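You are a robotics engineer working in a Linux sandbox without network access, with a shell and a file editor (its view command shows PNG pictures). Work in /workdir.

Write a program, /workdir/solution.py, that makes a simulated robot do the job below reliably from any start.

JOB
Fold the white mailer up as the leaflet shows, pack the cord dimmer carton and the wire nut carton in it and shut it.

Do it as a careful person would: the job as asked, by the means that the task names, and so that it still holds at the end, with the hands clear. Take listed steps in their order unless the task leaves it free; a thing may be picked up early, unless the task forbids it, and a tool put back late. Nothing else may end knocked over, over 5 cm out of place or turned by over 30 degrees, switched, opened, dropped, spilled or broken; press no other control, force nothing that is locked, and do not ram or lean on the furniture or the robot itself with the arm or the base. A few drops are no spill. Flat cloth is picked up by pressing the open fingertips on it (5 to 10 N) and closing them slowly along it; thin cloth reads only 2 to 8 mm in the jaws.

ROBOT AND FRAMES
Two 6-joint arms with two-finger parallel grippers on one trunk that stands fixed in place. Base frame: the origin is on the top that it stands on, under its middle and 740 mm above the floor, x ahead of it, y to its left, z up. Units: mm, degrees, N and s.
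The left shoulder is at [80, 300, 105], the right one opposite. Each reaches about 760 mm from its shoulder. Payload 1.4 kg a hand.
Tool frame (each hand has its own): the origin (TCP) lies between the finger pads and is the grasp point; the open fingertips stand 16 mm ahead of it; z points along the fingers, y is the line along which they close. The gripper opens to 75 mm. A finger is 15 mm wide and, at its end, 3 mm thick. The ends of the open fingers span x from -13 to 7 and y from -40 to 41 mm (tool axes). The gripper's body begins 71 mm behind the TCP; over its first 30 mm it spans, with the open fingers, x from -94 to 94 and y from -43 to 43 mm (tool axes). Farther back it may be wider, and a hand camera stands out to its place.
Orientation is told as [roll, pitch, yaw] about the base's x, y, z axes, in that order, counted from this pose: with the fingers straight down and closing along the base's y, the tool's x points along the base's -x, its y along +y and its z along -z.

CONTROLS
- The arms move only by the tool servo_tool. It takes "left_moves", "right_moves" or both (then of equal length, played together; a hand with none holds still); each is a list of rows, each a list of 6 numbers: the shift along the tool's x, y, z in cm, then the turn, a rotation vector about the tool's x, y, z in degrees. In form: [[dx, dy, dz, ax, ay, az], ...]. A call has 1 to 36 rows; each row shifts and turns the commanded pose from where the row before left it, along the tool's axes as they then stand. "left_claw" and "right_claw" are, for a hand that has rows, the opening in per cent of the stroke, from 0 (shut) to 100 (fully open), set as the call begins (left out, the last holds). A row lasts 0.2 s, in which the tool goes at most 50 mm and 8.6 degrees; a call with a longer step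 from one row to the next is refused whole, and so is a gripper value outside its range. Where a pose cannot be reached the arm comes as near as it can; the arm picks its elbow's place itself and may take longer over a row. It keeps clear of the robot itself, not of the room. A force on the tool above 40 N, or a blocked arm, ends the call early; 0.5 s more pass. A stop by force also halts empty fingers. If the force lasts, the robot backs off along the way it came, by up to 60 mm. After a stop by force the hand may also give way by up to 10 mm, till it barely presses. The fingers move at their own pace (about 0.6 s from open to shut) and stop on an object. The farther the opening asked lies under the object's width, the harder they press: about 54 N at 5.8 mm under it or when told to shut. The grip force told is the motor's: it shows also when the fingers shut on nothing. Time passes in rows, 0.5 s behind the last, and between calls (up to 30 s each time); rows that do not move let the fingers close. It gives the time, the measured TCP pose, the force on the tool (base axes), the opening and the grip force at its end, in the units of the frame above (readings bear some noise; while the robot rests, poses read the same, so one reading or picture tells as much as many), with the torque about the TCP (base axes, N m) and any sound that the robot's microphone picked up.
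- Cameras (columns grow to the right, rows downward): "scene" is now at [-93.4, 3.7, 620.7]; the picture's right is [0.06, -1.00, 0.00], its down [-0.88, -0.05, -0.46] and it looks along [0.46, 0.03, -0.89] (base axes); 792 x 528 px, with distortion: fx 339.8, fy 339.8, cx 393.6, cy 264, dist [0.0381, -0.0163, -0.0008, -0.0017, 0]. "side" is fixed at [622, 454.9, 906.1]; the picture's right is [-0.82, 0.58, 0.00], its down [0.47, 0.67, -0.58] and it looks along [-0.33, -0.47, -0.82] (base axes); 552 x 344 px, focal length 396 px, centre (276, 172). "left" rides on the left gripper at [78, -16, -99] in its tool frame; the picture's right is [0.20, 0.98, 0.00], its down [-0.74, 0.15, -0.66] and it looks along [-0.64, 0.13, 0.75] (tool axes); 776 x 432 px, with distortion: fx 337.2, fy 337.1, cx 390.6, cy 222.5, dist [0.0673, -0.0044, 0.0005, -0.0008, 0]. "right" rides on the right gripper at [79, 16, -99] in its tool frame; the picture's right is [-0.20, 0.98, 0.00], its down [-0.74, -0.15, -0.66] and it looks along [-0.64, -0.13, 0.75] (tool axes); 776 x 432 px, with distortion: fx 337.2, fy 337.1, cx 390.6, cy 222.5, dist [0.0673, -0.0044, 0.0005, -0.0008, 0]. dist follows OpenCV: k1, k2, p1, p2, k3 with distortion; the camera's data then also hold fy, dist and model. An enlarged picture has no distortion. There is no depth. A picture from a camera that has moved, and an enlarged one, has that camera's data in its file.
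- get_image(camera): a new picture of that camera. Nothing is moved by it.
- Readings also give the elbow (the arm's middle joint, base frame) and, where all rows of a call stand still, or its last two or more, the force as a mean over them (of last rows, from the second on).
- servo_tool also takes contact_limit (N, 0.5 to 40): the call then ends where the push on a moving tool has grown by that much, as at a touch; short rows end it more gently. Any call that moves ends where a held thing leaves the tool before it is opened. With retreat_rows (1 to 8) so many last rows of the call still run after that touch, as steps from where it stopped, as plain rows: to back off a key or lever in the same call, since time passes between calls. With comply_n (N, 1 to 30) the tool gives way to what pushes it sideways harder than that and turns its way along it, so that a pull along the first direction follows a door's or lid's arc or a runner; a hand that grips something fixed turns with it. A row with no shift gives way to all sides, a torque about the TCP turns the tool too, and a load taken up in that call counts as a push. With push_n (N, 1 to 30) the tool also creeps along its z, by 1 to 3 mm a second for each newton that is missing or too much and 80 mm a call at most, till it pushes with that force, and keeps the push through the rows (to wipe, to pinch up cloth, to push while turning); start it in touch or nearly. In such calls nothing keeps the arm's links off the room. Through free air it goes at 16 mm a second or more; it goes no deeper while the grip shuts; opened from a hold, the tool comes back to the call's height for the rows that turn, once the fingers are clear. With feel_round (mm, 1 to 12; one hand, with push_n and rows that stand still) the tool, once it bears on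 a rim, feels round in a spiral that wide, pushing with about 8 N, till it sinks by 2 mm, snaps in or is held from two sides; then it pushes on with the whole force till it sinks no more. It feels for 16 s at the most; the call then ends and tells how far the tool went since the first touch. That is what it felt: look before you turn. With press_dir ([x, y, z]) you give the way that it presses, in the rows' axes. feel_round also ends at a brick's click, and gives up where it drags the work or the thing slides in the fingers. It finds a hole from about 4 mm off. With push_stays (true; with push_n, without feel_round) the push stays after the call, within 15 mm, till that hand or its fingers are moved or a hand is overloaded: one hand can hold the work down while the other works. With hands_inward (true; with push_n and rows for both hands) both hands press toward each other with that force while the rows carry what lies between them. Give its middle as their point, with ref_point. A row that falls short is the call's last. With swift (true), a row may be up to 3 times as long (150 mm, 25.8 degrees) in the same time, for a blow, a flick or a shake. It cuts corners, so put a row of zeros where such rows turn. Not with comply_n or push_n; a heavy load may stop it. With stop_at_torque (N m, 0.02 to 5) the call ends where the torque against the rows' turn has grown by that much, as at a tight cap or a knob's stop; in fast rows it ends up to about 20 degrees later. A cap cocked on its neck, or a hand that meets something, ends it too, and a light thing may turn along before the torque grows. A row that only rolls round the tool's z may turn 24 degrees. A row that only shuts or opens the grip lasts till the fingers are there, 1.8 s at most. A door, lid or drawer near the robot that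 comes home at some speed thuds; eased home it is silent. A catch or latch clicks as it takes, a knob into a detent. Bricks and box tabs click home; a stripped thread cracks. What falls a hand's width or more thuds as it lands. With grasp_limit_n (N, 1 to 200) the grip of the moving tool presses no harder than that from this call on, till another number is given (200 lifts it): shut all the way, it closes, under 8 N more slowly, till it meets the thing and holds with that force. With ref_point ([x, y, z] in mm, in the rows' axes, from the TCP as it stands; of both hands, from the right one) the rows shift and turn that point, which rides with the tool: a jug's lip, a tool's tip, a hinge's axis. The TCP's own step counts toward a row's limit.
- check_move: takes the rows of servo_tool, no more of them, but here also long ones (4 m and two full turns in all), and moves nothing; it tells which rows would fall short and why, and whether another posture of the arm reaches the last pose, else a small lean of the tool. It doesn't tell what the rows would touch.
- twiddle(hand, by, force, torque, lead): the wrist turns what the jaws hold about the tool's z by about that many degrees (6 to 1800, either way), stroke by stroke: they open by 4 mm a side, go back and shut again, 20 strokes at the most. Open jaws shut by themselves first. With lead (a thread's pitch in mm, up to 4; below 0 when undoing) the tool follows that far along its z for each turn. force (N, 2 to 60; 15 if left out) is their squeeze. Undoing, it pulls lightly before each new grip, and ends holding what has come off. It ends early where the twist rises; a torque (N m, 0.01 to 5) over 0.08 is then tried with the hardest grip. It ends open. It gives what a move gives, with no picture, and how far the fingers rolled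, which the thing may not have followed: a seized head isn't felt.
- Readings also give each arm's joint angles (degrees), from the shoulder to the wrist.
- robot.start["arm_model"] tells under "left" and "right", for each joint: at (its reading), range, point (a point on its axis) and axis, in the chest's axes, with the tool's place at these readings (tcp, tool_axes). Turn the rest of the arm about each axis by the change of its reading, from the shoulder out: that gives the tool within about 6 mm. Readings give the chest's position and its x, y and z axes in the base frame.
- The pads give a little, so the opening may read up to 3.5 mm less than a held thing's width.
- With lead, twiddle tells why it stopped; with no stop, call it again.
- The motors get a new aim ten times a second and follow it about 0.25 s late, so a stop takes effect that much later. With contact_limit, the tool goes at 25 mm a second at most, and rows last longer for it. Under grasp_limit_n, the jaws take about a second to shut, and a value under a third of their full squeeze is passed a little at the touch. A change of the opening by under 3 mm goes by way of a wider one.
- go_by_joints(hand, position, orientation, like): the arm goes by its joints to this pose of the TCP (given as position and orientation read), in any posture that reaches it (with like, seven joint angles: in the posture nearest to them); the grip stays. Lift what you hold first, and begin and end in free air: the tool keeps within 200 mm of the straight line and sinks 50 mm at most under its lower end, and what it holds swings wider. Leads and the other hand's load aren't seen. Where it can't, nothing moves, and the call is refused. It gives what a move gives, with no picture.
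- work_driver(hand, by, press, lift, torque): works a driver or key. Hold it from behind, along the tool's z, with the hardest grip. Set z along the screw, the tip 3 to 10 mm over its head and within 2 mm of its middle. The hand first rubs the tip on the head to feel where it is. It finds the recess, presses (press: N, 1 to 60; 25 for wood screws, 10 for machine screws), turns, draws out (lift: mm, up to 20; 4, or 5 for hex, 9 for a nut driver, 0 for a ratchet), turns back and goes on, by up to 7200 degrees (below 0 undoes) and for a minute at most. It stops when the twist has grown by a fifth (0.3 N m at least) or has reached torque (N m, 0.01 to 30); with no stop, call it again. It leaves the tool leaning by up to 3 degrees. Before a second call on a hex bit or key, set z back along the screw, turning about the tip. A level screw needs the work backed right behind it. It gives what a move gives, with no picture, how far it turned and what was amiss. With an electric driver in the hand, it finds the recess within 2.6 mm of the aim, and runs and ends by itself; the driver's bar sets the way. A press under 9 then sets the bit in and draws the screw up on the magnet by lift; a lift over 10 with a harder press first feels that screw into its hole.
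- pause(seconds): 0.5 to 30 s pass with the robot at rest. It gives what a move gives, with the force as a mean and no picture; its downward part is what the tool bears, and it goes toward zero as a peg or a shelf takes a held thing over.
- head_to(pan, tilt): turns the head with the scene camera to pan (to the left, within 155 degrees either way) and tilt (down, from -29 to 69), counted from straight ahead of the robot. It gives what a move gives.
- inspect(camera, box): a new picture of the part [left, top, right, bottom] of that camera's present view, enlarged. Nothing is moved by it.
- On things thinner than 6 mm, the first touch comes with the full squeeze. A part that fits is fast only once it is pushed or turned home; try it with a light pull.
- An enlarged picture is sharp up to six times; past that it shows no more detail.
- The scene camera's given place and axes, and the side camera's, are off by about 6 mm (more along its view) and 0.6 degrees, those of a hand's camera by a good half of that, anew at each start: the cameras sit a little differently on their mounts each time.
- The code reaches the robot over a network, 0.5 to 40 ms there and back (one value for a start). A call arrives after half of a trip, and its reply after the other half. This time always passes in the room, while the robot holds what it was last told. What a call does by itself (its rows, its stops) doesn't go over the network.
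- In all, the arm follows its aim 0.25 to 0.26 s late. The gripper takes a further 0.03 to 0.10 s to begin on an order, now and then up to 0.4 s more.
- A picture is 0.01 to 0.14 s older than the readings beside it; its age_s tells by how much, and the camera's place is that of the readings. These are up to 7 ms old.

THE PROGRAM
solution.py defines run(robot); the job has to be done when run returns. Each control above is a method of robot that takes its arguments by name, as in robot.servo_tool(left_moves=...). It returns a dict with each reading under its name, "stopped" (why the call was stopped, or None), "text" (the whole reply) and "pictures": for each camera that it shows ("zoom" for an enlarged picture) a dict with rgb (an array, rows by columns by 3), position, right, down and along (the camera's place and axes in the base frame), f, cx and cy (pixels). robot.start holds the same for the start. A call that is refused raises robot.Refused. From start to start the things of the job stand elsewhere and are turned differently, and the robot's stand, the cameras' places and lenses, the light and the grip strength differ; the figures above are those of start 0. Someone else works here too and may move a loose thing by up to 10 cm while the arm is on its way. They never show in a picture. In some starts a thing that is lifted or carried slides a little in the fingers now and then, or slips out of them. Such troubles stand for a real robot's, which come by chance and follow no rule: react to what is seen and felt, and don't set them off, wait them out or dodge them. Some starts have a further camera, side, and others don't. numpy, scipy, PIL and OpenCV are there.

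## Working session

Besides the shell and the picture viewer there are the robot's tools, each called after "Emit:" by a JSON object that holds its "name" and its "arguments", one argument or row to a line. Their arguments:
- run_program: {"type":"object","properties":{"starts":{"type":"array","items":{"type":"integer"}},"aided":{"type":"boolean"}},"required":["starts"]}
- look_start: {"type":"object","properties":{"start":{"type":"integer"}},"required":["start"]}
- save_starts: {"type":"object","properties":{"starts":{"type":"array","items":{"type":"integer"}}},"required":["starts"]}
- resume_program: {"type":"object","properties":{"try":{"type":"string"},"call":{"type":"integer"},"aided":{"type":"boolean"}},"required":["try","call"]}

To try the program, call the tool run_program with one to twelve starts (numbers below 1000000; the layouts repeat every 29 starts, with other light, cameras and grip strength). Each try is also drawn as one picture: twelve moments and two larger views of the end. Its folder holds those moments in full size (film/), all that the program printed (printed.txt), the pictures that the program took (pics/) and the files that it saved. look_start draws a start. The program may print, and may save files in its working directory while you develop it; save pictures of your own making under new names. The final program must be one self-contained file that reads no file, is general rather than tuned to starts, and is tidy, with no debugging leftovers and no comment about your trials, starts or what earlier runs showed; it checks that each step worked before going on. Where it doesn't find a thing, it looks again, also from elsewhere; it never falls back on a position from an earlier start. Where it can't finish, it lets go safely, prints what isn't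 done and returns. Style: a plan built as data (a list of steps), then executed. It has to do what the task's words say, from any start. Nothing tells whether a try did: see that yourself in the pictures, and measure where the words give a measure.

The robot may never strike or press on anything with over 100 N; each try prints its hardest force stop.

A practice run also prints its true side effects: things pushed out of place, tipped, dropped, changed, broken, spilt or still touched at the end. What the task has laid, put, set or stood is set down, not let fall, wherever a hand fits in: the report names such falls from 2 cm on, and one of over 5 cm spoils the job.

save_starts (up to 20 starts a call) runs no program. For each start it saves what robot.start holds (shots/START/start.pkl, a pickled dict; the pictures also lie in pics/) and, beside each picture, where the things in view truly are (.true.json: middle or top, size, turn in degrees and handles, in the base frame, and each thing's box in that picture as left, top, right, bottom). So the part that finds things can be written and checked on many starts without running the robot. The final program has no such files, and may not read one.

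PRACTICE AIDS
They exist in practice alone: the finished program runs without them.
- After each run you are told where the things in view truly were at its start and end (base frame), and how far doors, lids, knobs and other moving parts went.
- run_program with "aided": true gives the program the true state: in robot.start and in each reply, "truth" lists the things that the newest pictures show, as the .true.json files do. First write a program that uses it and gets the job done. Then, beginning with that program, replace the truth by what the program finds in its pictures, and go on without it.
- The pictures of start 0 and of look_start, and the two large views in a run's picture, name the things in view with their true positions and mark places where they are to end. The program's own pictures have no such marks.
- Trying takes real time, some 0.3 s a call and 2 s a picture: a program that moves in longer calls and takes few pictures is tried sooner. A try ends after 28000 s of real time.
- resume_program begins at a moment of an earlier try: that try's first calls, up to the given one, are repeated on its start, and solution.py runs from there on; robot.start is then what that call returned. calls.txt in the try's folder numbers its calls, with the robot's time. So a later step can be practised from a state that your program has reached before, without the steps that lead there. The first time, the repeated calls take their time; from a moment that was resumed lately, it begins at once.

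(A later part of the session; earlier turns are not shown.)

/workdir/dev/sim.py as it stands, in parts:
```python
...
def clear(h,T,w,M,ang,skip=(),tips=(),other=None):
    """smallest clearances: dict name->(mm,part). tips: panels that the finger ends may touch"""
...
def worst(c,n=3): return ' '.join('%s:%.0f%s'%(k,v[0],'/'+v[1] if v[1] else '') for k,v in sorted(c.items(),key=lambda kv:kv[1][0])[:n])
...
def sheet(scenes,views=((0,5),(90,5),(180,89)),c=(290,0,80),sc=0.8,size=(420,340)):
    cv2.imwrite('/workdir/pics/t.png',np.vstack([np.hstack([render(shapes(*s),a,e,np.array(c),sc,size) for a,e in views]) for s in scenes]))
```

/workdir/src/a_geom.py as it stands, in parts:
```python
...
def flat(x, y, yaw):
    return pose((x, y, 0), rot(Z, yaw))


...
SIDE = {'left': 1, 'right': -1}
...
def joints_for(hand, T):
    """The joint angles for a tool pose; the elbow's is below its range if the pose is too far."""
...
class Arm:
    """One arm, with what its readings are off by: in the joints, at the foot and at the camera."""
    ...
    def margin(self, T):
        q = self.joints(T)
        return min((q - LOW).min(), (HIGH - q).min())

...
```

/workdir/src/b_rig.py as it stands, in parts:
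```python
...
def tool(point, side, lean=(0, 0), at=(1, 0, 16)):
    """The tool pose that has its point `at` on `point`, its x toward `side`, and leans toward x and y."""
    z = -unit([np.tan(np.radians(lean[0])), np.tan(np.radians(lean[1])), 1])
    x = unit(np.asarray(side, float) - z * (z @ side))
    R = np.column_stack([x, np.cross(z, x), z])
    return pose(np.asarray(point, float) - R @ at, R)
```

```bash
cd /workdir && ls && cat src/a_geom.py src/b_rig.py src/c_card.py
```

```text
__pycache__
dev
mk.sh
pics
runs
shots
show.py
solution.py
src
start0
state
import cv2
import numpy as np
from scipy.ndimage import map_coordinates
from scipy.optimize import least_squares
from scipy.spatial.transform import Rotation

# ---------------------------------------------------------------- poses

X, Y, Z = np.eye(3)


def unit(v):
    v = np.asarray(v, float)
    return v / np.linalg.norm(v)


def pose(p=(0, 0, 0), R=np.eye(3)):
    T = np.eye(4)
    T[:3, :3], T[:3, 3] = R, p
    return T


def rot(axis, degrees):
    return cv2.Rodrigues(unit(axis) * np.radians(degrees))[0]


def turn(point, axis, degrees):
    """The turn about a line."""
    R = rot(axis, degrees)
    return pose(np.asarray(point, float) - R @ point, R)


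def twist(x):
    return pose(x[:3], cv2.Rodrigues(np.radians(x[3:6]))[0])


def untwist(T):
    return np.r_[T[:3, 3], np.degrees(Rotation.from_matrix(T[:3, :3]).as_rotvec())]


def flat(x, y, yaw):
    return pose((x, y, 0), rot(Z, yaw))


def yaw_of(T):
    return np.degrees(np.arctan2(T[1, 0], T[0, 0]))


def inv(T):
    return pose(-T[:3, :3].T @ T[:3, 3], T[:3, :3].T)


def apply(T, points):
    return np.asarray(points, float) @ T[:3, :3].T + T[:3, 3]


def gap(A, B):
    """Millimetres and degrees between two poses."""
    d = untwist(inv(A) @ B)
    return np.linalg.norm(d[:3]), np.linalg.norm(d[3:])


def line(A, B, mm=30, deg=7):
    """Poses from A (left out) to B, at most mm and deg apart."""
    d, a = gap(A, B)
    n = max(1, int(np.ceil(max(d / mm, a / deg))))
    step = untwist(inv(A) @ B)
    return [A @ twist(step * (i + 1) / n) for i in range(n)]


def raised(T, dz):
    return pose((0, 0, dz)) @ T


# ---------------------------------------------------------------- arm kinematics

SIDE = {'left': 1, 'right': -1}
LOW = np.array([-148, -88, 2, -88, 2, -118.])
HIGH = np.array([173, 118, 175, 88, 178, 118.])
UPPER, FORE, FORE_BEND, WRIST, HAND_Z, HAND_X = 264.0, 252.25, 13.76, 74.0, 166.3, 44.0


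def joints_for(hand, T):
    """The joint angles for a tool pose; the elbow's is below its range if the pose is too far."""
    s, R = SIDE[hand], T[:3, :3]
    wrist = T[:3, 3] - HAND_Z * R[:, 2] - HAND_X * R[:, 0] - [60, 300 * s, 105]
    swing = np.arctan2(wrist[1], wrist[0])
    out = np.array([np.cos(swing), np.sin(swing), 0])
    across = np.array([-out[1], out[0], 0])
    pitch = (np.arctan2(R[:, 2] @ out, R[2, 2]) + np.pi / 4) % (2 * np.pi) - np.pi / 4
    r, z = wrist @ out - 20 - WRIST * np.sin(pitch), wrist[2] - WRIST * np.cos(pitch)
    c = (r * r + z * z - UPPER ** 2 - FORE ** 2) / (2 * UPPER * FORE)
    bend = np.arccos(np.clip(c, -1, 1))
    shoulder = np.arctan2(r, z) - np.arctan2(FORE * np.sin(bend), UPPER + FORE * np.cos(bend))
    elbow = bend + np.radians(FORE_BEND)
    back = np.sin(pitch) * Z - np.cos(pitch) * out
    roll = np.arctan2(R[:, 1] @ back, -R[:, 0] @ back)
    tilt = np.pi / 2 + s * np.arcsin(np.clip(R[:, 2] @ across, -1, 1))
    q = np.degrees([-s * swing, shoulder, elbow, pitch - shoulder - elbow, tilt, -s * roll])
    if abs(c) > 1:
        q[2] = -100
    return q


def links(hand, q):
    """The frames from the arm's foot to its tool."""
    s = SIDE[hand]
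    frames = [pose((60, 300 * s, 105), rot(Z, -s * q[0]))]
    for p, axis, angle in (((20, 0, 0), Y, q[1]), ((0, 0, UPPER), Y, q[2] - FORE_BEND),
                           ((0, 0, FORE), Y, q[3] + FORE_BEND), ((0, 0, WRIST), X, -s * (q[4] - 90)),
                           ((0, 0, 0), Z, -s * q[5]), ((HAND_X, 0, HAND_Z), Z, 0)):
        frames.append(frames[-1] @ pose(p, rot(axis, angle)))
    return frames


def read_pose(reply, hand):
    R = Rotation.from_euler('xyz', reply[hand + '_orientation'], degrees=True).as_matrix()
    return pose(reply[hand + '_position'], R @ np.diag([-1., 1., -1.]))


class Arm:
    """One arm, with what its readings are off by: in the joints, at the foot and at the camera."""

    def __init__(self, hand):
        self.hand = hand
        self.errors = np.zeros((3, 6))

    def joints(self, T):
        return joints_for(self.hand, inv(twist(self.errors[1])) @ T) - self.errors[0]

    def at(self, q):
        return twist(self.errors[1]) @ links(self.hand, q + self.errors[0])[-1]

    def margin(self, T):
        q = self.joints(T)
        return min((q - LOW).min(), (HIGH - q).min())

    def true(self, reading):
        return self.at(joints_for(self.hand, reading))

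    def reading(self, T):
        return links(self.hand, self.joints(T))[-1]


# ---------------------------------------------------------------- driving the arms

class Trouble(Exception):
    """A step did not go as it should."""


class Rig:
    """The robot, commanded in true poses."""

    def __init__(self, robot):
        self.robot, self.reply = robot, robot.start
        self.arm = {h: Arm(h) for h in SIDE}
        self.aim = {h: read_pose(self.reply, h) for h in SIDE}

    def now(self, hand):
        return self.arm[hand].true(read_pose(self.reply, hand))

    def goal(self, hand):
        return self.arm[hand].true(self.aim[hand])

    def width(self, hand):
        return self.reply[hand + '_width']

    def play(self, paths, widths=None, **options):
        """Runs one list of poses for each hand; tells whether all were run."""
        rows = {}
        for hand, path in paths.items():
            if min(self.arm[hand].margin(T) for T in path) < 0:
                raise Trouble('a pose is out of the %s arm\'s reach' % hand)
            rows[hand] = [self.arm[hand].reading(T) for T in path]
        count = max(len(r) for r in rows.values())
        for first in range(0, count, 36):
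            call = dict(options)
            for hand, aims in rows.items():
                call[hand + '_moves'] = []
                for k in range(first, min(first + 36, count)):
                    aim = aims[min(k, len(aims) - 1)]
                    step = untwist(inv(self.aim[hand]) @ aim) * [.1, .1, .1, 1, 1, 1]
                    call[hand + '_moves'].append([float(v) for v in step])
                    self.aim[hand] = aim
                if widths and hand in widths:
                    call[hand + '_claw'] = float(np.clip(widths[hand] / 0.75, 0, 100))
            self.reply = self.robot.servo_tool(**call)
            if self.reply['stopped']:
                for hand in rows:
                    self.aim[hand] = read_pose(self.reply, hand)
                return False
        return True

    def go(self, hand, *poses, width=None, mm=30, deg=7, **options):
        """Moves one hand straight through the poses."""
        path = [self.goal(hand)]
        for T in poses:
            path += line(path[-1], T, mm, deg)
        return self.play({hand: path[1:]}, None if width is None else {hand: width}, **options)

    def grip(self, hand, width, force=200, rows=3):
        self.play({hand: [self.goal(hand)] * rows}, {hand: width}, grasp_limit_n=force)


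def tool(point, side, lean=(0, 0), at=(1, 0, 16)):
    """The tool pose that has its point `at` on `point`, its x toward `side`, and leans toward x and y."""
    z = -unit([np.tan(np.radians(lean[0])), np.tan(np.radians(lean[1])), 1])
    x = unit(np.asarray(side, float) - z * (z @ side))
    R = np.column_stack([x, np.cross(z, x), z])
    return pose(np.asarray(point, float) - R @ at, R)


# ---------------------------------------------------------------- the mailer
# Its frame lies under the middle of its floor, x toward the front wall. Outlines are those of the flat blank.

def both_halves(half):
    return half + [(x, -y) for x, y in reversed(half)]


def mailer_panels():
    """For each panel: its parent, a point on its crease, the crease's axis and its outline."""
    panels = {
        'floor': (None, None, None, both_halves([(51.5, 88.3), (-51.5, 88.3)])),
        'front': ('floor', (51.5, 0), -Y, both_halves([(114.6, 86.5), (51.5, 86.5)])),
        'back': ('floor', (-51.5, 0), Y, both_halves([(-51.5, 86.5), (-114.5, 86.5)])),
        'lid': ('back', (-114.5, 0), Y, both_halves([(-114.5, 78.5), (-213.6, 78.5)])),
        'flap': ('lid', (-213.6, 0), Y, both_halves([(-213.6, 72.7), (-252, 72.7), (-266, 66.8), (-271.9, 53)]))}
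    ear = [(112.8, 85), (111.3, 108.3), (97, 132.7), (54.5, 132.7), (54.5, 85)]
    for hand, s in SIDE.items():
        for name, parent, y, outline in (
                ('front ear', 'front', 85, ear),
                ('back ear', 'back', 85, [(-x, y) for x, y in reversed(ear)]),
                ('outer', 'floor', 88.3, [(53.4, 88.3), (53.4, 151.3), (-53.4, 151.3), (-53.4, 88.3)]),
                ('top', hand + ' outer', 151.3, [(49.4, 151.3), (49.4, 158), (-49.4, 158), (-49.4, 151.3)]),
                ('inner', hand + ' top', 158, [(49.4, 158), (46.3, 219.65), (-46.3, 219.65), (-49.4, 158)]),
                ('wing', 'lid', 77, [(-117, 77), (-122, 94), (-131, 108), (-144, 121), (-160, 131.1), (-189.2, 131.1),
                                     (-208.5, 77)])):
            panels[hand + ' ' + name] = (parent, (0, s * y), s * X, [(a, s * b) for a, b in outline[::s]])
    return panels


PANELS = mailer_panels()


def folded(angles):
    """For each panel, the pose that takes it from the flat blank to where these crease angles put it."""
    frames = {}
    for name, (parent, point, axis, _) in PANELS.items():
        frames[name] = frames[parent] @ turn((*point, 1.5), axis, angles.get(name, 0)) if parent else np.eye(4)
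    return frames
```

```bash
cd /workdir && cat dev/d.py dev/f3.py dev/sim.py dev/ov.py mk.sh show.py
```

```text
import pickle, json
np.set_printoptions(precision=1, suppress=True, linewidth=170)
def thing(g, n):
    for t in g.reply.get('truth') or []:
        if t['name'] == n: return t
def tmailer(g):
    t = thing(g, 'white mailer'); return flat(t['centre'][0], t['centre'][1], t['yaw'] - 90)
def angs(g):
    t = thing(g, 'white mailer')
    return 'M %s ' % (t and (t['centre'], t['yaw'], t['tilt']),) + ' '.join('%s=%.1f' % (''.join(w[:2] for w in t['name'].split()[2:]), t['now']) for t in g.reply.get('truth') or [] if 'now' in t and abs(t['now']) > 0.7)
def rep(g, h, M, tag='', at=(1, 0, 16)):
    T = inv(M) @ g.now(h); C = inv(M) @ g.goal(h)
    print(tag, 't%.1f' % g.reply['t'], h[0], apply(T, at), 'lag', apply(T, at) - apply(C, at), untwist(pose(R=T[:3, :3] @ C[:3, :3].T))[3:], 'F', M[:3, :3].T @ g.reply[h + '_ft_force'], 'w', g.width(h), g.reply[h + '_grasp_force'], g.reply['stopped'] or '', angs(g))
def rig1(robot):
    g = Rig(robot); c = pickle.load(open('/workdir/state/cal1.pkl', 'rb'))
    for h in SIDE: g.arm[h].errors = c[h]
    return g
def zoomat(g, P, size=120, cam='scene'):
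    c = g.robot.start['pictures'][cam] if not hasattr(g, 'lastcam') else g.lastcam
    d = np.asarray(P, float) - c['position']; u = c['cx'] + c['f'] * (d @ c['right']) / (d @ c['along']); v = c['cy'] + c['f'] * (d @ c['down']) / (d @ c['along'])
    H, W = c['rgb'].shape[:2]; u = np.clip(u, size / 2, W - size / 2); v = np.clip(v, size / 3, H - size / 3)
    g.robot.inspect(camera=cam, box=[int(u - size / 2), int(v - size / 3), int(u + size / 2), int(v + size / 3)])
_play = Rig.play
def _p(self, *a, **k):
    r = _play(self, *a, **k)
    t = [l for l in self.reply['text'].split('\n') if not l.startswith(('t:', 'left_', 'right_', 'chest', 'head', 'truth')) and 'joints allow' not in l]
    t = ' | '.join(t)[:420]
    if t and t != getattr(self, 'lasttext', None): print('  TEXT', t)
    self.lasttext = t
    return r
Rig.play = _p
def run(robot):
    g = rig1(robot); out = []
    robot.head_to(pan=0, tilt=55)
    g.go('right', tool([230, -330, 130], -Y, (0, -60)), width=75)
    for k, (side, lean, w) in enumerate(((Y, (0, 0), 40), (-X, (0, 0), 40), (Y, (-55, 0), 0))):
        g.go('left', tool([330, 60, 100], side, lean), width=w)
        r = robot.inspect(camera='scene', box=[220, 20, 550, 260]); out.append((g.now('left'), w, r['pictures']['zoom'], None))
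        r = robot.get_image(camera='right'); c = r['pictures']['right']
        out.append((g.now('left'), w, c, g.now('right') @ inv(read_pose(r, 'right'))))
    pickle.dump(out, open('hand.pkl', 'wb'))
    g.go('left', tool([330, 60, 40], -X, (0, 0)), width=0)
    rng = np.random.default_rng(0); res = []
    for k in range(40):
        a = rng.uniform(0, 6.28)
        T = tool([rng.uniform(220, 400), rng.uniform(-120, 30), rng.uniform(20, 100)], [np.cos(a), np.sin(a), 0], (rng.uniform(-40, 10), rng.uniform(-45, 10)))
        if g.arm['right'].margin(T) < 5: continue
        path = line(g.goal('right'), T, 13, 7)[:36]
        if min(g.arm['right'].margin(P) for P in path) < 2: continue
        rd = [g.aim['right']] + [g.arm['right'].reading(P) for P in path]
        r = robot.check_move(right_moves=[[float(v) for v in untwist(inv(A) @ B) * [.1, .1, .1, 1, 1, 1]] for A, B in zip(rd, rd[1:])])
        res.append((g.aim['left'], rd[1:], r['text']))
        if len(res) < 5: print(r['text'][:600], list(r))
    pickle.dump(res, open('chk.pkl', 'wb'))
for f in ('a_geom','b_rig','c_card'): exec(open('/workdir/src/%s.py'%f).read())
from scipy.spatial import ConvexHull, cKDTree
import itertools
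np.set_printoptions(precision=1,suppress=True,linewidth=170)
def box(x0,x1,y0,y1,z0,z1): return np.array(list(itertools.product((x0,x1),(y0,y1),(z0,z1))),float)
def cyl(a,b,r,n=10):
    a,b=np.array(a,float),np.array(b,float); t=unit(b-a); u=unit(np.cross(t,[.3,.5,.81])); v=np.cross(t,u)
    return np.array([p+r*(np.cos(k)*u+np.sin(k)*v) for p in (a,b) for k in np.arange(n)*2*np.pi/n])
FING=[[(7,16,2),(-4,16,2),(7,-12,7),(-29,-12,7)],[(7,-12,7),(-29,-12,7),(7,-42,17),(-56,-42,17)],[(7,-42,17),(-56,-42,17),(7,-60,26),(-96,-58,26)]]
def parts(h,w):
    P={}
    for s,n in ((1,'f+'),(-1,'f-')):
        for k,F in enumerate(FING): P[n+str(k)]=np.array([(x,s*(w/2+y),z) for x,z,t in F for y in (0,t)],float)
    P['body']=box(-96,7,-43,43,-90,-62); P['wrist']=cyl((-44,0,-90),(-44,0,-195),31)
    cy=-16*SIDE[h]; P['stalk']=cyl((0,0,-105),(80,cy,-108),7,6); P['cam']=cyl((74,cy+1,-95),(94,cy-3,-118),17,8)
    return P
def sample(V,d):
    H=ConvexHull(V); out=[]
    for s in H.simplices:
        a,b,c=V[s]; n=int(max(np.linalg.norm(b-a),np.linalg.norm(c-a),np.linalg.norm(c-b))/d)+1
        out+=[a+(b-a)*i/n+(c-a)*j/n for i in range(n+1) for j in range(n+1-i)]
    out=np.array(out); _,i=np.unique(np.round(out/(d*.8)),axis=0,return_index=True)
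    return np.vstack([V,out[i]])
_c={}
def cloud(h,w):
    k=(h,round(w))
    if k not in _c:
        P=parts(h,w); S={n:sample(V,3.5 if n[-1]=='0' else 7) for n,V in P.items()}
        _c[k]=(np.vstack(list(S.values())),np.array([n for n,v in S.items() for _ in v]))
    return _c[k]
def armpts(h,T):
    F=links(h,joints_for(h,T)); o=[f[:3,3] for f in F]
    return np.vstack([np.linspace(o[1],o[2],10),np.linspace(o[2],o[3],10),np.linspace(o[3],o[4],4)])
PL={}
for n,(_,_,_,o) in PANELS.items():
    o=np.array(o,float); E=ConvexHull(o).equations; PL[n]=E
def pdist(n,F,P):
    q=apply(inv(F),P); d=(q[:,:2]@PL[n][:,:2].T+PL[n][:,2]).max(1); z=abs(q[:,2]-1.5)-1.5
    return np.where((d>0)&(z>0),np.hypot(d,z),np.maximum(d,z))
def clear(h,T,w,M,ang,skip=(),tips=(),other=None):
    """smallest clearances: dict name->(mm,part). tips: panels that the finger ends may touch"""
    P,N=cloud(h,w); tipm=(P[:,2]>-13); P=apply(T,P); out={}; A=armpts(h,T)
    for n,F in folded(ang).items():
        if n in skip: continue
        d=pdist(n,M@F,P)
        if n in tips: d=d+tipm*50
        i=d.argmin(); out[n]=(d[i],N[i]); da=pdist(n,M@F,A).min()-36
        if da<d[i]: out[n]=(da,'arm')
    z=P[:,2]+tipm*50; i=z.argmin(); out['table']=(z[i],N[i])
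    Q=np.vstack([P,A]); r=np.r_[np.zeros(len(P)),np.full(len(A),36)]
    out['mast']=((np.hypot(Q[:,0]+np.maximum(Q[:,2]-60,0)*.15,Q[:,1])-np.where(Q[:,2]<90,50,22)-r).min()-15,'')
    out['joints']=(Arm(h).margin(T),'')
    if other is not None:
        oh='left' if h=='right' else 'right'; P2=apply(other[0],cloud(oh,other[1])[0][::2]); A2=armpts(oh,other[0])
        t=cKDTree(P2); out['hand']=(min(t.query(P[::3])[0].min(),t.query(A)[0].min()-36,cKDTree(P).query(A2)[0].min()-36,cKDTree(A).query(A2)[0].min()-72)-20,'')
    return out
def worst(c,n=3): return ' '.join('%s:%.0f%s'%(k,v[0],'/'+v[1] if v[1] else '') for k,v in sorted(c.items(),key=lambda kv:kv[1][0])[:n])
def shapes(M,ang,hands):
    S=[]
    for n,F in folded(ang).items():
        o=np.array(PANELS[n][3],float); S.append((apply(M@F,np.vstack([np.c_[o,np.full(len(o),z)] for z in (0,3)])),(235,235,235)))
    for h,(T,w) in hands.items():
        col=(220,130,90) if h=='left' else (90,120,230)
        S+=[(apply(T,V),col) for V in parts(h,w).values()]
        o=[f[:3,3] for f in links(h,joints_for(h,T))]; S+=[(cyl(o[k],o[k+1],28),col) for k in (1,2,3)]
    S.append((cyl((0,0,0),(0,0,60),50),(90,90,90))); S.append((cyl((0,0,60),(-40,0,330),18),(90,90,90)))
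    return S
def render(S,az,el,c,sc=1.0,size=(420,340)):
    W,H=size; d=-np.array([np.cos(np.radians(el))*np.cos(np.radians(az)),np.cos(np.radians(el))*np.sin(np.radians(az)),np.sin(np.radians(el))]); r=unit(np.cross(d,Z)); u=np.cross(d,r); R=np.array([r,u,d])
    img=np.full((H,W,3),(120,160,190),'u1'); zb=np.full((H,W),1e9); yy,xx=np.mgrid[:H,:W]
    for V,col in S:
        q=(V-c)@R.T*sc+[W/2,H/2,0]; Hh=ConvexHull(q)
        for s,e in zip(Hh.simplices,Hh.equations):
            if e[2]>-1e-3: continue
            m=np.zeros((H,W),'u1'); cv2.fillConvexPoly(m,(q[s,:2]*16).astype('i4'),1,shift=4); m=m>0
            z=np.clip(-(e[0]*xx[m]+e[1]*yy[m]+e[3])/e[2],q[s,2].min(),q[s,2].max()); ok=z<zb[m]; i=(yy[m][ok],xx[m][ok]); zb[i]=z[ok]; img[i]=np.array(col)*(0.45+0.55*abs(e[:3]@unit([.4,.6,.7])))
    g=cv2.morphologyEx(np.minimum(zb,2000).astype('f4'),cv2.MORPH_GRADIENT,np.ones((2,2))); img[g>8]=0
    return img
def sheet(scenes,views=((0,5),(90,5),(180,89)),c=(290,0,80),sc=0.8,size=(420,340)):
    cv2.imwrite('/workdir/pics/t.png',np.vstack([np.hstack([render(shapes(*s),a,e,np.array(c),sc,size) for a,e in views]) for s in scenes]))
exec(open('/workdir/dev/sim.py').read())
import pickle
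def cam_pose(c): return pose(c['position'], Rotation.from_matrix(np.column_stack([c['right'], c['down'], c['along']])).as_matrix())
def project(c, C, P):
    d = (P - C[:3, 3]) @ C[:3, :3]; z = np.maximum(d[:, 2], 5); x, y = d[:, 0] / z, d[:, 1] / z
    if 'dist' in c:
        k1, k2, p1, p2, k3 = c['dist']; r2 = np.minimum(x * x + y * y, 3.5); g = 1 + k1 * r2 + k2 * r2 ** 2 + k3 * r2 ** 3
        x, y = x * g + 2 * p1 * x * y + p2 * (r2 + 2 * x * x), y * g + p1 * (r2 + 2 * y * y) + 2 * p2 * x * y
    return np.column_stack([c['f'] * x + c['cx'], c.get('fy', c['f']) * y + c['cy']])
#!/bin/bash
cd /workdir; cat "$@" > solution.py; python3 -m py_compile solution.py
import sys,cv2,numpy as np
# usage: show.py ncols scale files...
n=int(sys.argv[1]); sc=float(sys.argv[2]); ims=[]
for f in sys.argv[3:]:
    i=cv2.imread(f); i=cv2.resize(i,None,fx=sc,fy=sc,interpolation=cv2.INTER_AREA)
    cv2.putText(i,f.split('/')[-1][:-4],(4,14),0,0.5,(0,255,0),1); ims.append(i)
H=max(i.shape[0] for i in ims);W=max(i.shape[1] for i in ims)
ims=[np.pad(i,((0,H-i.shape[0]),(0,W-i.shape[1]),(0,0))) for i in ims]
while len(ims)%n: ims.append(ims[0]*0)
cv2.imwrite('/workdir/pics/t.png',np.vstack([np.hstack(ims[k:k+n]) for k in range(0,len(ims),n)]))
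```

View /workdir/start0/pics/000_scene.png

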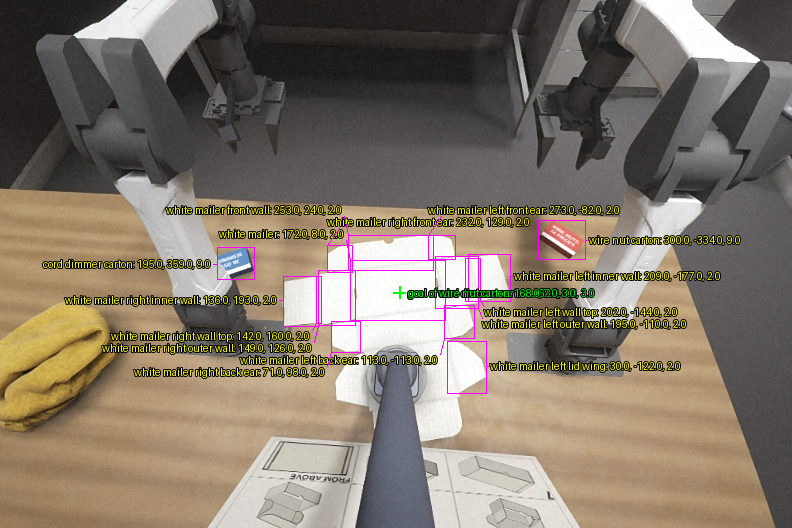

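```bash
cd /workdir && cat dev/f1.py dev/f2.py && ls runs pics && cat dev/vis0.py dev/e7.py dev/mkcal.py
```

```text
def run(robot):
    g = rig1(robot); M = flat(296, 7.4, 5.3); h = 'left'
    P = lambda a, w, d, x=44: M @ tool([x, 40, 3 - d], Y, (-a, 0), (1, -w / 2, 16))
    def st(tag):
        w = g.width(h); rep(g, h, M, tag, (1, -w / 2, 16)); print('      outer', apply(inv(M) @ g.now(h), (1, w / 2, 16)))
    g.go(h, P(-2.5, 75, -60), P(-2.5, 75, -8), width=75)
    for d in (0, 14): g.go(h, P(-2.5, 75, d)); st('down %d' % d)
    g.grip(h, 45, 14, 1); st('close')
    w = g.width(h); x = apply(inv(M) @ g.now(h), (1, -w / 2, 16))[0]
    for a in (4, 12, 18, 24, 32, 42, 55):
        g.go(h, P(a, g.width(h), 14 - a / 20, x), deg=3); st(a)
        if g.reply[h + '_grasp_force'] < 1: break
    robot.get_image(camera=h)
    g.go(h, P(a, 75, -3, x), width=75); st('open')
    g.go(h, P(a, 75, -20, x - 10)); st('up')
    g.reply = robot.pause(seconds=5); st('later')
    g.reply = robot.pause(seconds=20); robot.get_image(camera='scene'); st('later')
def run(robot):
    g = rig1(robot); M = flat(283, 6, 5.6); h = 'left'
    W = lambda a, r=25: M @ turn([51.5, 0, 1.5], -Y, a - 90) @ tool([51.5, 40, 1.5 + r], Y, at=(1, 0, 16))
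    for b, wait in ((140, 5), (140, 10), (140, 20), (140, 60), (140, 120)):
        g.go(h, W(85, 80), W(85, 28), width=60); g.grip(h, 0)
        g.play({h: [W(k, 28) for k in np.linspace(90, b, 10)]}); rep(g, h, M, 'fold %d' % b); print(g.reply[h + '_moment'])
        for k in range(0, wait, 30): g.reply = robot.pause(seconds=min(30, wait - k))
        print(g.reply[h + '_moment'])
        g.play({h: [W(k, 28) for k in np.linspace(b, 92, 10)]})
        g.grip(h, 60); g.go(h, W(90, 80)); print('FREE', wait, angs(g)); g.reply = robot.pause(seconds=6); print(angs(g))
        M = flat(*thing(g, 'white mailer')['centre'][:2], 5.6)
pics:
ov0.png
ov12.png
ov18.png
ov24.png
ov6.png
t.png

runs:
003_start3
004_start20
005_start0
006_start1
007_start1
008_start1
009_start0
010_start0
011_start0
012_start1
013_start0
014_start0
015_start1
015_start30
016_start1
017_start1
018_start1
019_start1
020_start1
021_start1
022_start1
023_start1
024_start1
025_start1
from scipy.optimize import least_squares
from scipy.ndimage import map_coordinates
HALF = [(114.6, 11), (114.6, 86.5), None, (112.8, 87), (111.3, 108.3), (97.0, 132.7), (58, 132.7), None, (53.4, 135), (53.4, 152.8), None, (49.4, 153), (46.3, 219.65), (11, 219.65), None,
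        (-11, 219.65), (-46.3, 219.65), (-49.4, 153), None, (-53.4, 152.8), (-53.4, 135), None, (-58, 132.7), (-97.0, 132.7), (-111.3, 108.3), (-112.8, 87), None,
        (-160, 131.1), (-189.2, 131.1), (-208, 78.5), None, (-216, 72.7), (-252, 72.7), None, (-271.9, 53), (-271.9, 0), None,
        (10.7, 79.4), (-10.7, 79.4), None, (-10.7, 84), (10.7, 84)]
def outline(step=4.0):
    P, N, I = [], [], []
    for i, (a, c) in enumerate(zip(HALF, HALF[1:])):
        if a is None or c is None: continue
        a, c = np.array(a, float), np.array(c, float); L = np.linalg.norm(c - a); t = (c - a) / L
        for u in np.linspace(2.5, L - 2.5, max(2, int(L / step))):
            for s in (1, -1):
                p = a + t * u; n = np.array([t[1], -t[0]]) * (-1 if abs(a[0]) == 10.7 else 1)
                P.append([p[0], s * p[1], 3]); N.append([n[0], s * n[1], 0]); I.append((i, u / L))
    return np.array(P), np.array(N), np.array(I)
def cam_pose(c): return pose(c['position'], Rot.from_matrix(np.column_stack([c['right'], c['down'], c['along']])).as_matrix())
def project(c, C, P):
    d = (P - C[:3, 3]) @ C[:3, :3]; z = np.maximum(d[:, 2], 5); x, y = d[:, 0] / z, d[:, 1] / z
    if 'dist' in c:
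        k1, k2, p1, p2, k3 = c['dist']; r2 = np.minimum(x * x + y * y, 3.5); g = 1 + k1 * r2 + k2 * r2 ** 2 + k3 * r2 ** 3
        x, y = x * g + 2 * p1 * x * y + p2 * (r2 + 2 * x * x), y * g + p1 * (r2 + 2 * y * y) + 2 * p2 * x * y
    return np.column_stack([c['f'] * x + c['cx'], c.get('fy', c['f']) * y + c['cy']])
def twist(x): return pose(x[:3], Rot.from_rotvec(np.radians(x[3:6])).as_matrix())
def apply(T, P): return P @ T[:3, :3].T + T[:3, 3]
def find_edges(img, uv, n, reach):
    s = np.arange(-reach - 3, reach + 3.01, 0.5)
    pts = uv[:, None] + n[:, None] * s[None, :, None]
    prof = map_coordinates(img, [pts[..., 1], pts[..., 0]], order=1, mode='constant', cval=np.nan)
    g = np.nan_to_num(prof[:, :-4] - prof[:, 4:], nan=0); sc = s[2:-2]
    k = np.argmax((g * np.exp(-0.5 * (sc / (1.2 * reach)) ** 2))[:, 1:-1], 1) + 1; i = np.arange(len(k))
    a, b_, c = g[i, k - 1], g[i, k], g[i, k + 1]
    off = sc[k] + 0.5 * np.clip(0.5 * (a - c) / np.minimum(a - 2 * b_ + c, -1e-6), -1, 1)
    return uv + n * off[:, None], b_
def fit_blank(c, C, pivot, reaches=(30, 18, 10, 5, 3, 2), mask=None):
    """camera pose in the blank's frame"""
    P, N, I = outline()
    img = cv2.GaussianBlur(c['rgb'][..., 2].astype('f4'), (0, 0), 0.8); img /= np.percentile(img, 97)
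    H, W = img.shape; G = pose(pivot, np.eye(3)); x = np.zeros(6)
    at = lambda x: G @ twist(x) @ np.linalg.inv(G) @ C
    for reach in reaches:
        uv = project(c, at(x), P); t = project(c, at(x), P + np.cross([0, 0, 1], N)) - uv; o = project(c, at(x), P + N) - uv
        n = np.column_stack([t[:, 1], -t[:, 0]]); n /= np.linalg.norm(n, axis=1)[:, None] + 1e-9; n *= np.sign((n * o).sum(1))[:, None]
        ok = (uv > 4).all(1) & (uv < [W - 4, H - 4]).all(1) & (apply(np.linalg.inv(at(x)), P)[:, 2] > 20)
        e, g = find_edges(img, uv, n, reach); ok &= g > 0.08
        if mask is not None:
            ij = np.clip(e.round().astype(int), 0, [W - 1, H - 1]); ok &= ~mask[ij[:, 1], ij[:, 0]]
        f = lambda x: np.r_[((project(c, at(x), P[ok]) - e[ok]) * n[ok]).sum(1), x * [.1, .1, .1, .1, .1, .1] * reach / 5]
        r = least_squares(f, x, loss='cauchy', f_scale=reach / 4); x = r.x
    res = r.fun[:-6]; good = abs(res) < 1.0
    J = r.jac; cov = np.linalg.inv(J.T @ J)
    return at(x), dict(n=good.sum(), rms=np.sqrt(np.mean(res[good] ** 2)), sd=np.sqrt(np.diag(cov)), P=P[ok], e=e[ok], nn=n[ok], res=res, N=N[ok], I=I[ok], idx=np.where(ok)[0])
def hand_points(w=75):
    pts = []
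    for s in (-1, 1):
        y = w / 2
        pts += [(7, s*y, 16), (-4, s*y, 16), (7, s*(y+26), -60), (-96, s*(y+26), -58), (-96, s*43, -90), (7, s*43, -90), (94, s*30, -90), (94, s*30, -120)]
    return np.array(pts, float)
def lowest(T, w=75): return (hand_points(w) @ T[2, :3] + T[2, 3]).min()
def jpath(h, A, B):
    q0, q1 = joints_for(h, A), joints_for(h, B)
    for n in range(2, 90):
        p = [chain(h, q0 + (q1 - q0) * s)[-1] for s in np.linspace(0, 1, n)]
        if all(gap(a, c)[0] < 40 and gap(a, c)[1] < 8 for a, c in zip(p, p[1:])): return p[1:]
def run(robot):
    b = Bot(robot); M = b.mailer(); rng = np.random.default_rng(1); out = []
    park = {h: hand(np.eye(4), [300, 420 * SIDE[h], 110], [-1, -0.4 * SIDE[h], 0]) for h in SIDE}
    b.play({h: jpath(h, b.cmd[h], park[h]) for h in SIDE})
    robot.head_to(pan=0, tilt=62)
    p = robot.get_image(camera='scene'); out.append(('scene', b.r, p['pictures']['scene'], p['truth']))
    p = robot.inspect(camera='scene', box=[240, 140, 580, 400]); out.append(('scene', b.r, p['pictures']['zoom'], p['truth']))
    for h in SIDE:
        s = SIDE[h]; n = 0
        p = robot.inspect(camera=h, box=[260, 120, 540, 240]); out.append((h + 'tips', b.r, p['pictures']['zoom'], None))
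        while n < 22:
            a = np.radians(rng.uniform(-100, 100))
            T = hand(M, [rng.uniform(-120, 100), s * rng.uniform(-30, 150), rng.uniform(35, 110)], [np.sin(a), s * np.cos(a), 0], (rng.uniform(-40, 25), s * rng.uniform(-10, 50)))
            if margin(h, T) < 5: continue
            c = T @ [78, 0, -99, 1]; d = T[:3, :3] @ [-0.64, 0, 0.75]
            if d[2] > -0.4: continue
            hit = np.linalg.inv(M) @ np.r_[c[:3] - d * c[2] / d[2], 1]
            if not (-170 < hit[0] < 70 and abs(hit[1]) < 130): continue
            path = jpath(h, b.cmd[h], T)
            if min(lowest(P) for P in path) < 28 or min((hand_points() @ P[0, :3] + P[0, 3]).min() for P in path) < 90: continue
            b.play({h: path + [T]}); n += 1
            p = robot.get_image(camera=h); out.append((h, b.r, p['pictures'][h], None))
        b.go(h, up(b.cmd[h], 0))
        path = jpath(h, b.cmd[h], park[h]); b.play({h: path})
    pickle.dump(out, open('cal.pkl', 'wb'))
exec(open('/workdir/src/a_geom.py').read())
import pickle
np.set_printoptions(precision=2,suppress=True,linewidth=160)
def cam_pose(c): return pose(c['position'], Rotation.from_matrix(np.column_stack([c['right'], c['down'], c['along']])).as_matrix())
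M=flat(296,7.4,5.3); out={}
for run in ('015_start1','015_start30'):
  D=pickle.load(open('runs/%s/fit.pkl'%run,'rb'))
  for h in SIDE:
    data=[(read_pose(r,h),inv(read_pose(r,h))@cam_pose(c),M@C) for hh,r,c,C,i in D if hh==h and i['n']>60]
    a=Arm(h)
    def f(x,full=False):
        a.errors=x.reshape(3,6); o=[]
        for T,mount,C in data:
            Tm=C@inv(mount@twist(a.errors[2])); o.append(untwist(inv(Tm)@a.true(T))*[1,1,1,3,3,3])
        if full: return np.array(o)
        return np.r_[np.ravel(o)*2,x/np.r_[[3]*6,[6]*3,[1]*3,[3]*3,[.3]*3]]
    r=least_squares(f,np.zeros(18),loss='cauchy'); o=f(r.x,True); print(run,h,np.median(abs(o),0),*r.x.reshape(3,6),sep='\n  ')
    if run=='015_start1': out[h]=r.x.reshape(3,6)
pickle.dump(out,open('state/cal1.pkl','wb'))
```

```bash
cd /workdir && cat > /tmp/t1.py <<'E'
exec(open('/workdir/dev/sim.py').read())
import time
M=flat(280,0,0); ang={'front':90,'back':88}
for s in SIDE:
    ang[s+' front ear']=90; ang[s+' back ear']=90
ang['left outer']=90; ang['left top']=60; ang['left inner']=60
A=M@tool([51.5,-50,50],Y,(0,-30)); B=M@tool([0,60,60],-X,(0,20))
t=time.time()
print(worst(clear('right',A,3,M,ang,tips=('front',),other=(B,75)),5)); print(time.time()-t)
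sheet([(M,ang,{'right':(A,3),'left':(B,75)})]); print(time.time()-t)
for T in (tool([300,-250,110],Y,(0,-50)),tool([330,-200,60],Y,(0,-50)),tool([330,-200,60],Y,(-20,-30))): print(Arm('right').margin(T),joints_for('right',T))
E
python3 /tmp/t1.py
```

```text
right front ear:-1/f-1 joints:1 front:2/f+1 hand:43 floor:44/f-0
0.2707967758178711
0.9251503944396973
8.643395661215166 [-26.3  11.6 116.9  79.4  46.6  52.5]
30.495670134247412 [-14.3  16.  122.8  57.5  42.1  68.4]
35.41376644903218 [ -6.8 -10.2 138.2  35.7  59.4  82.6]
```

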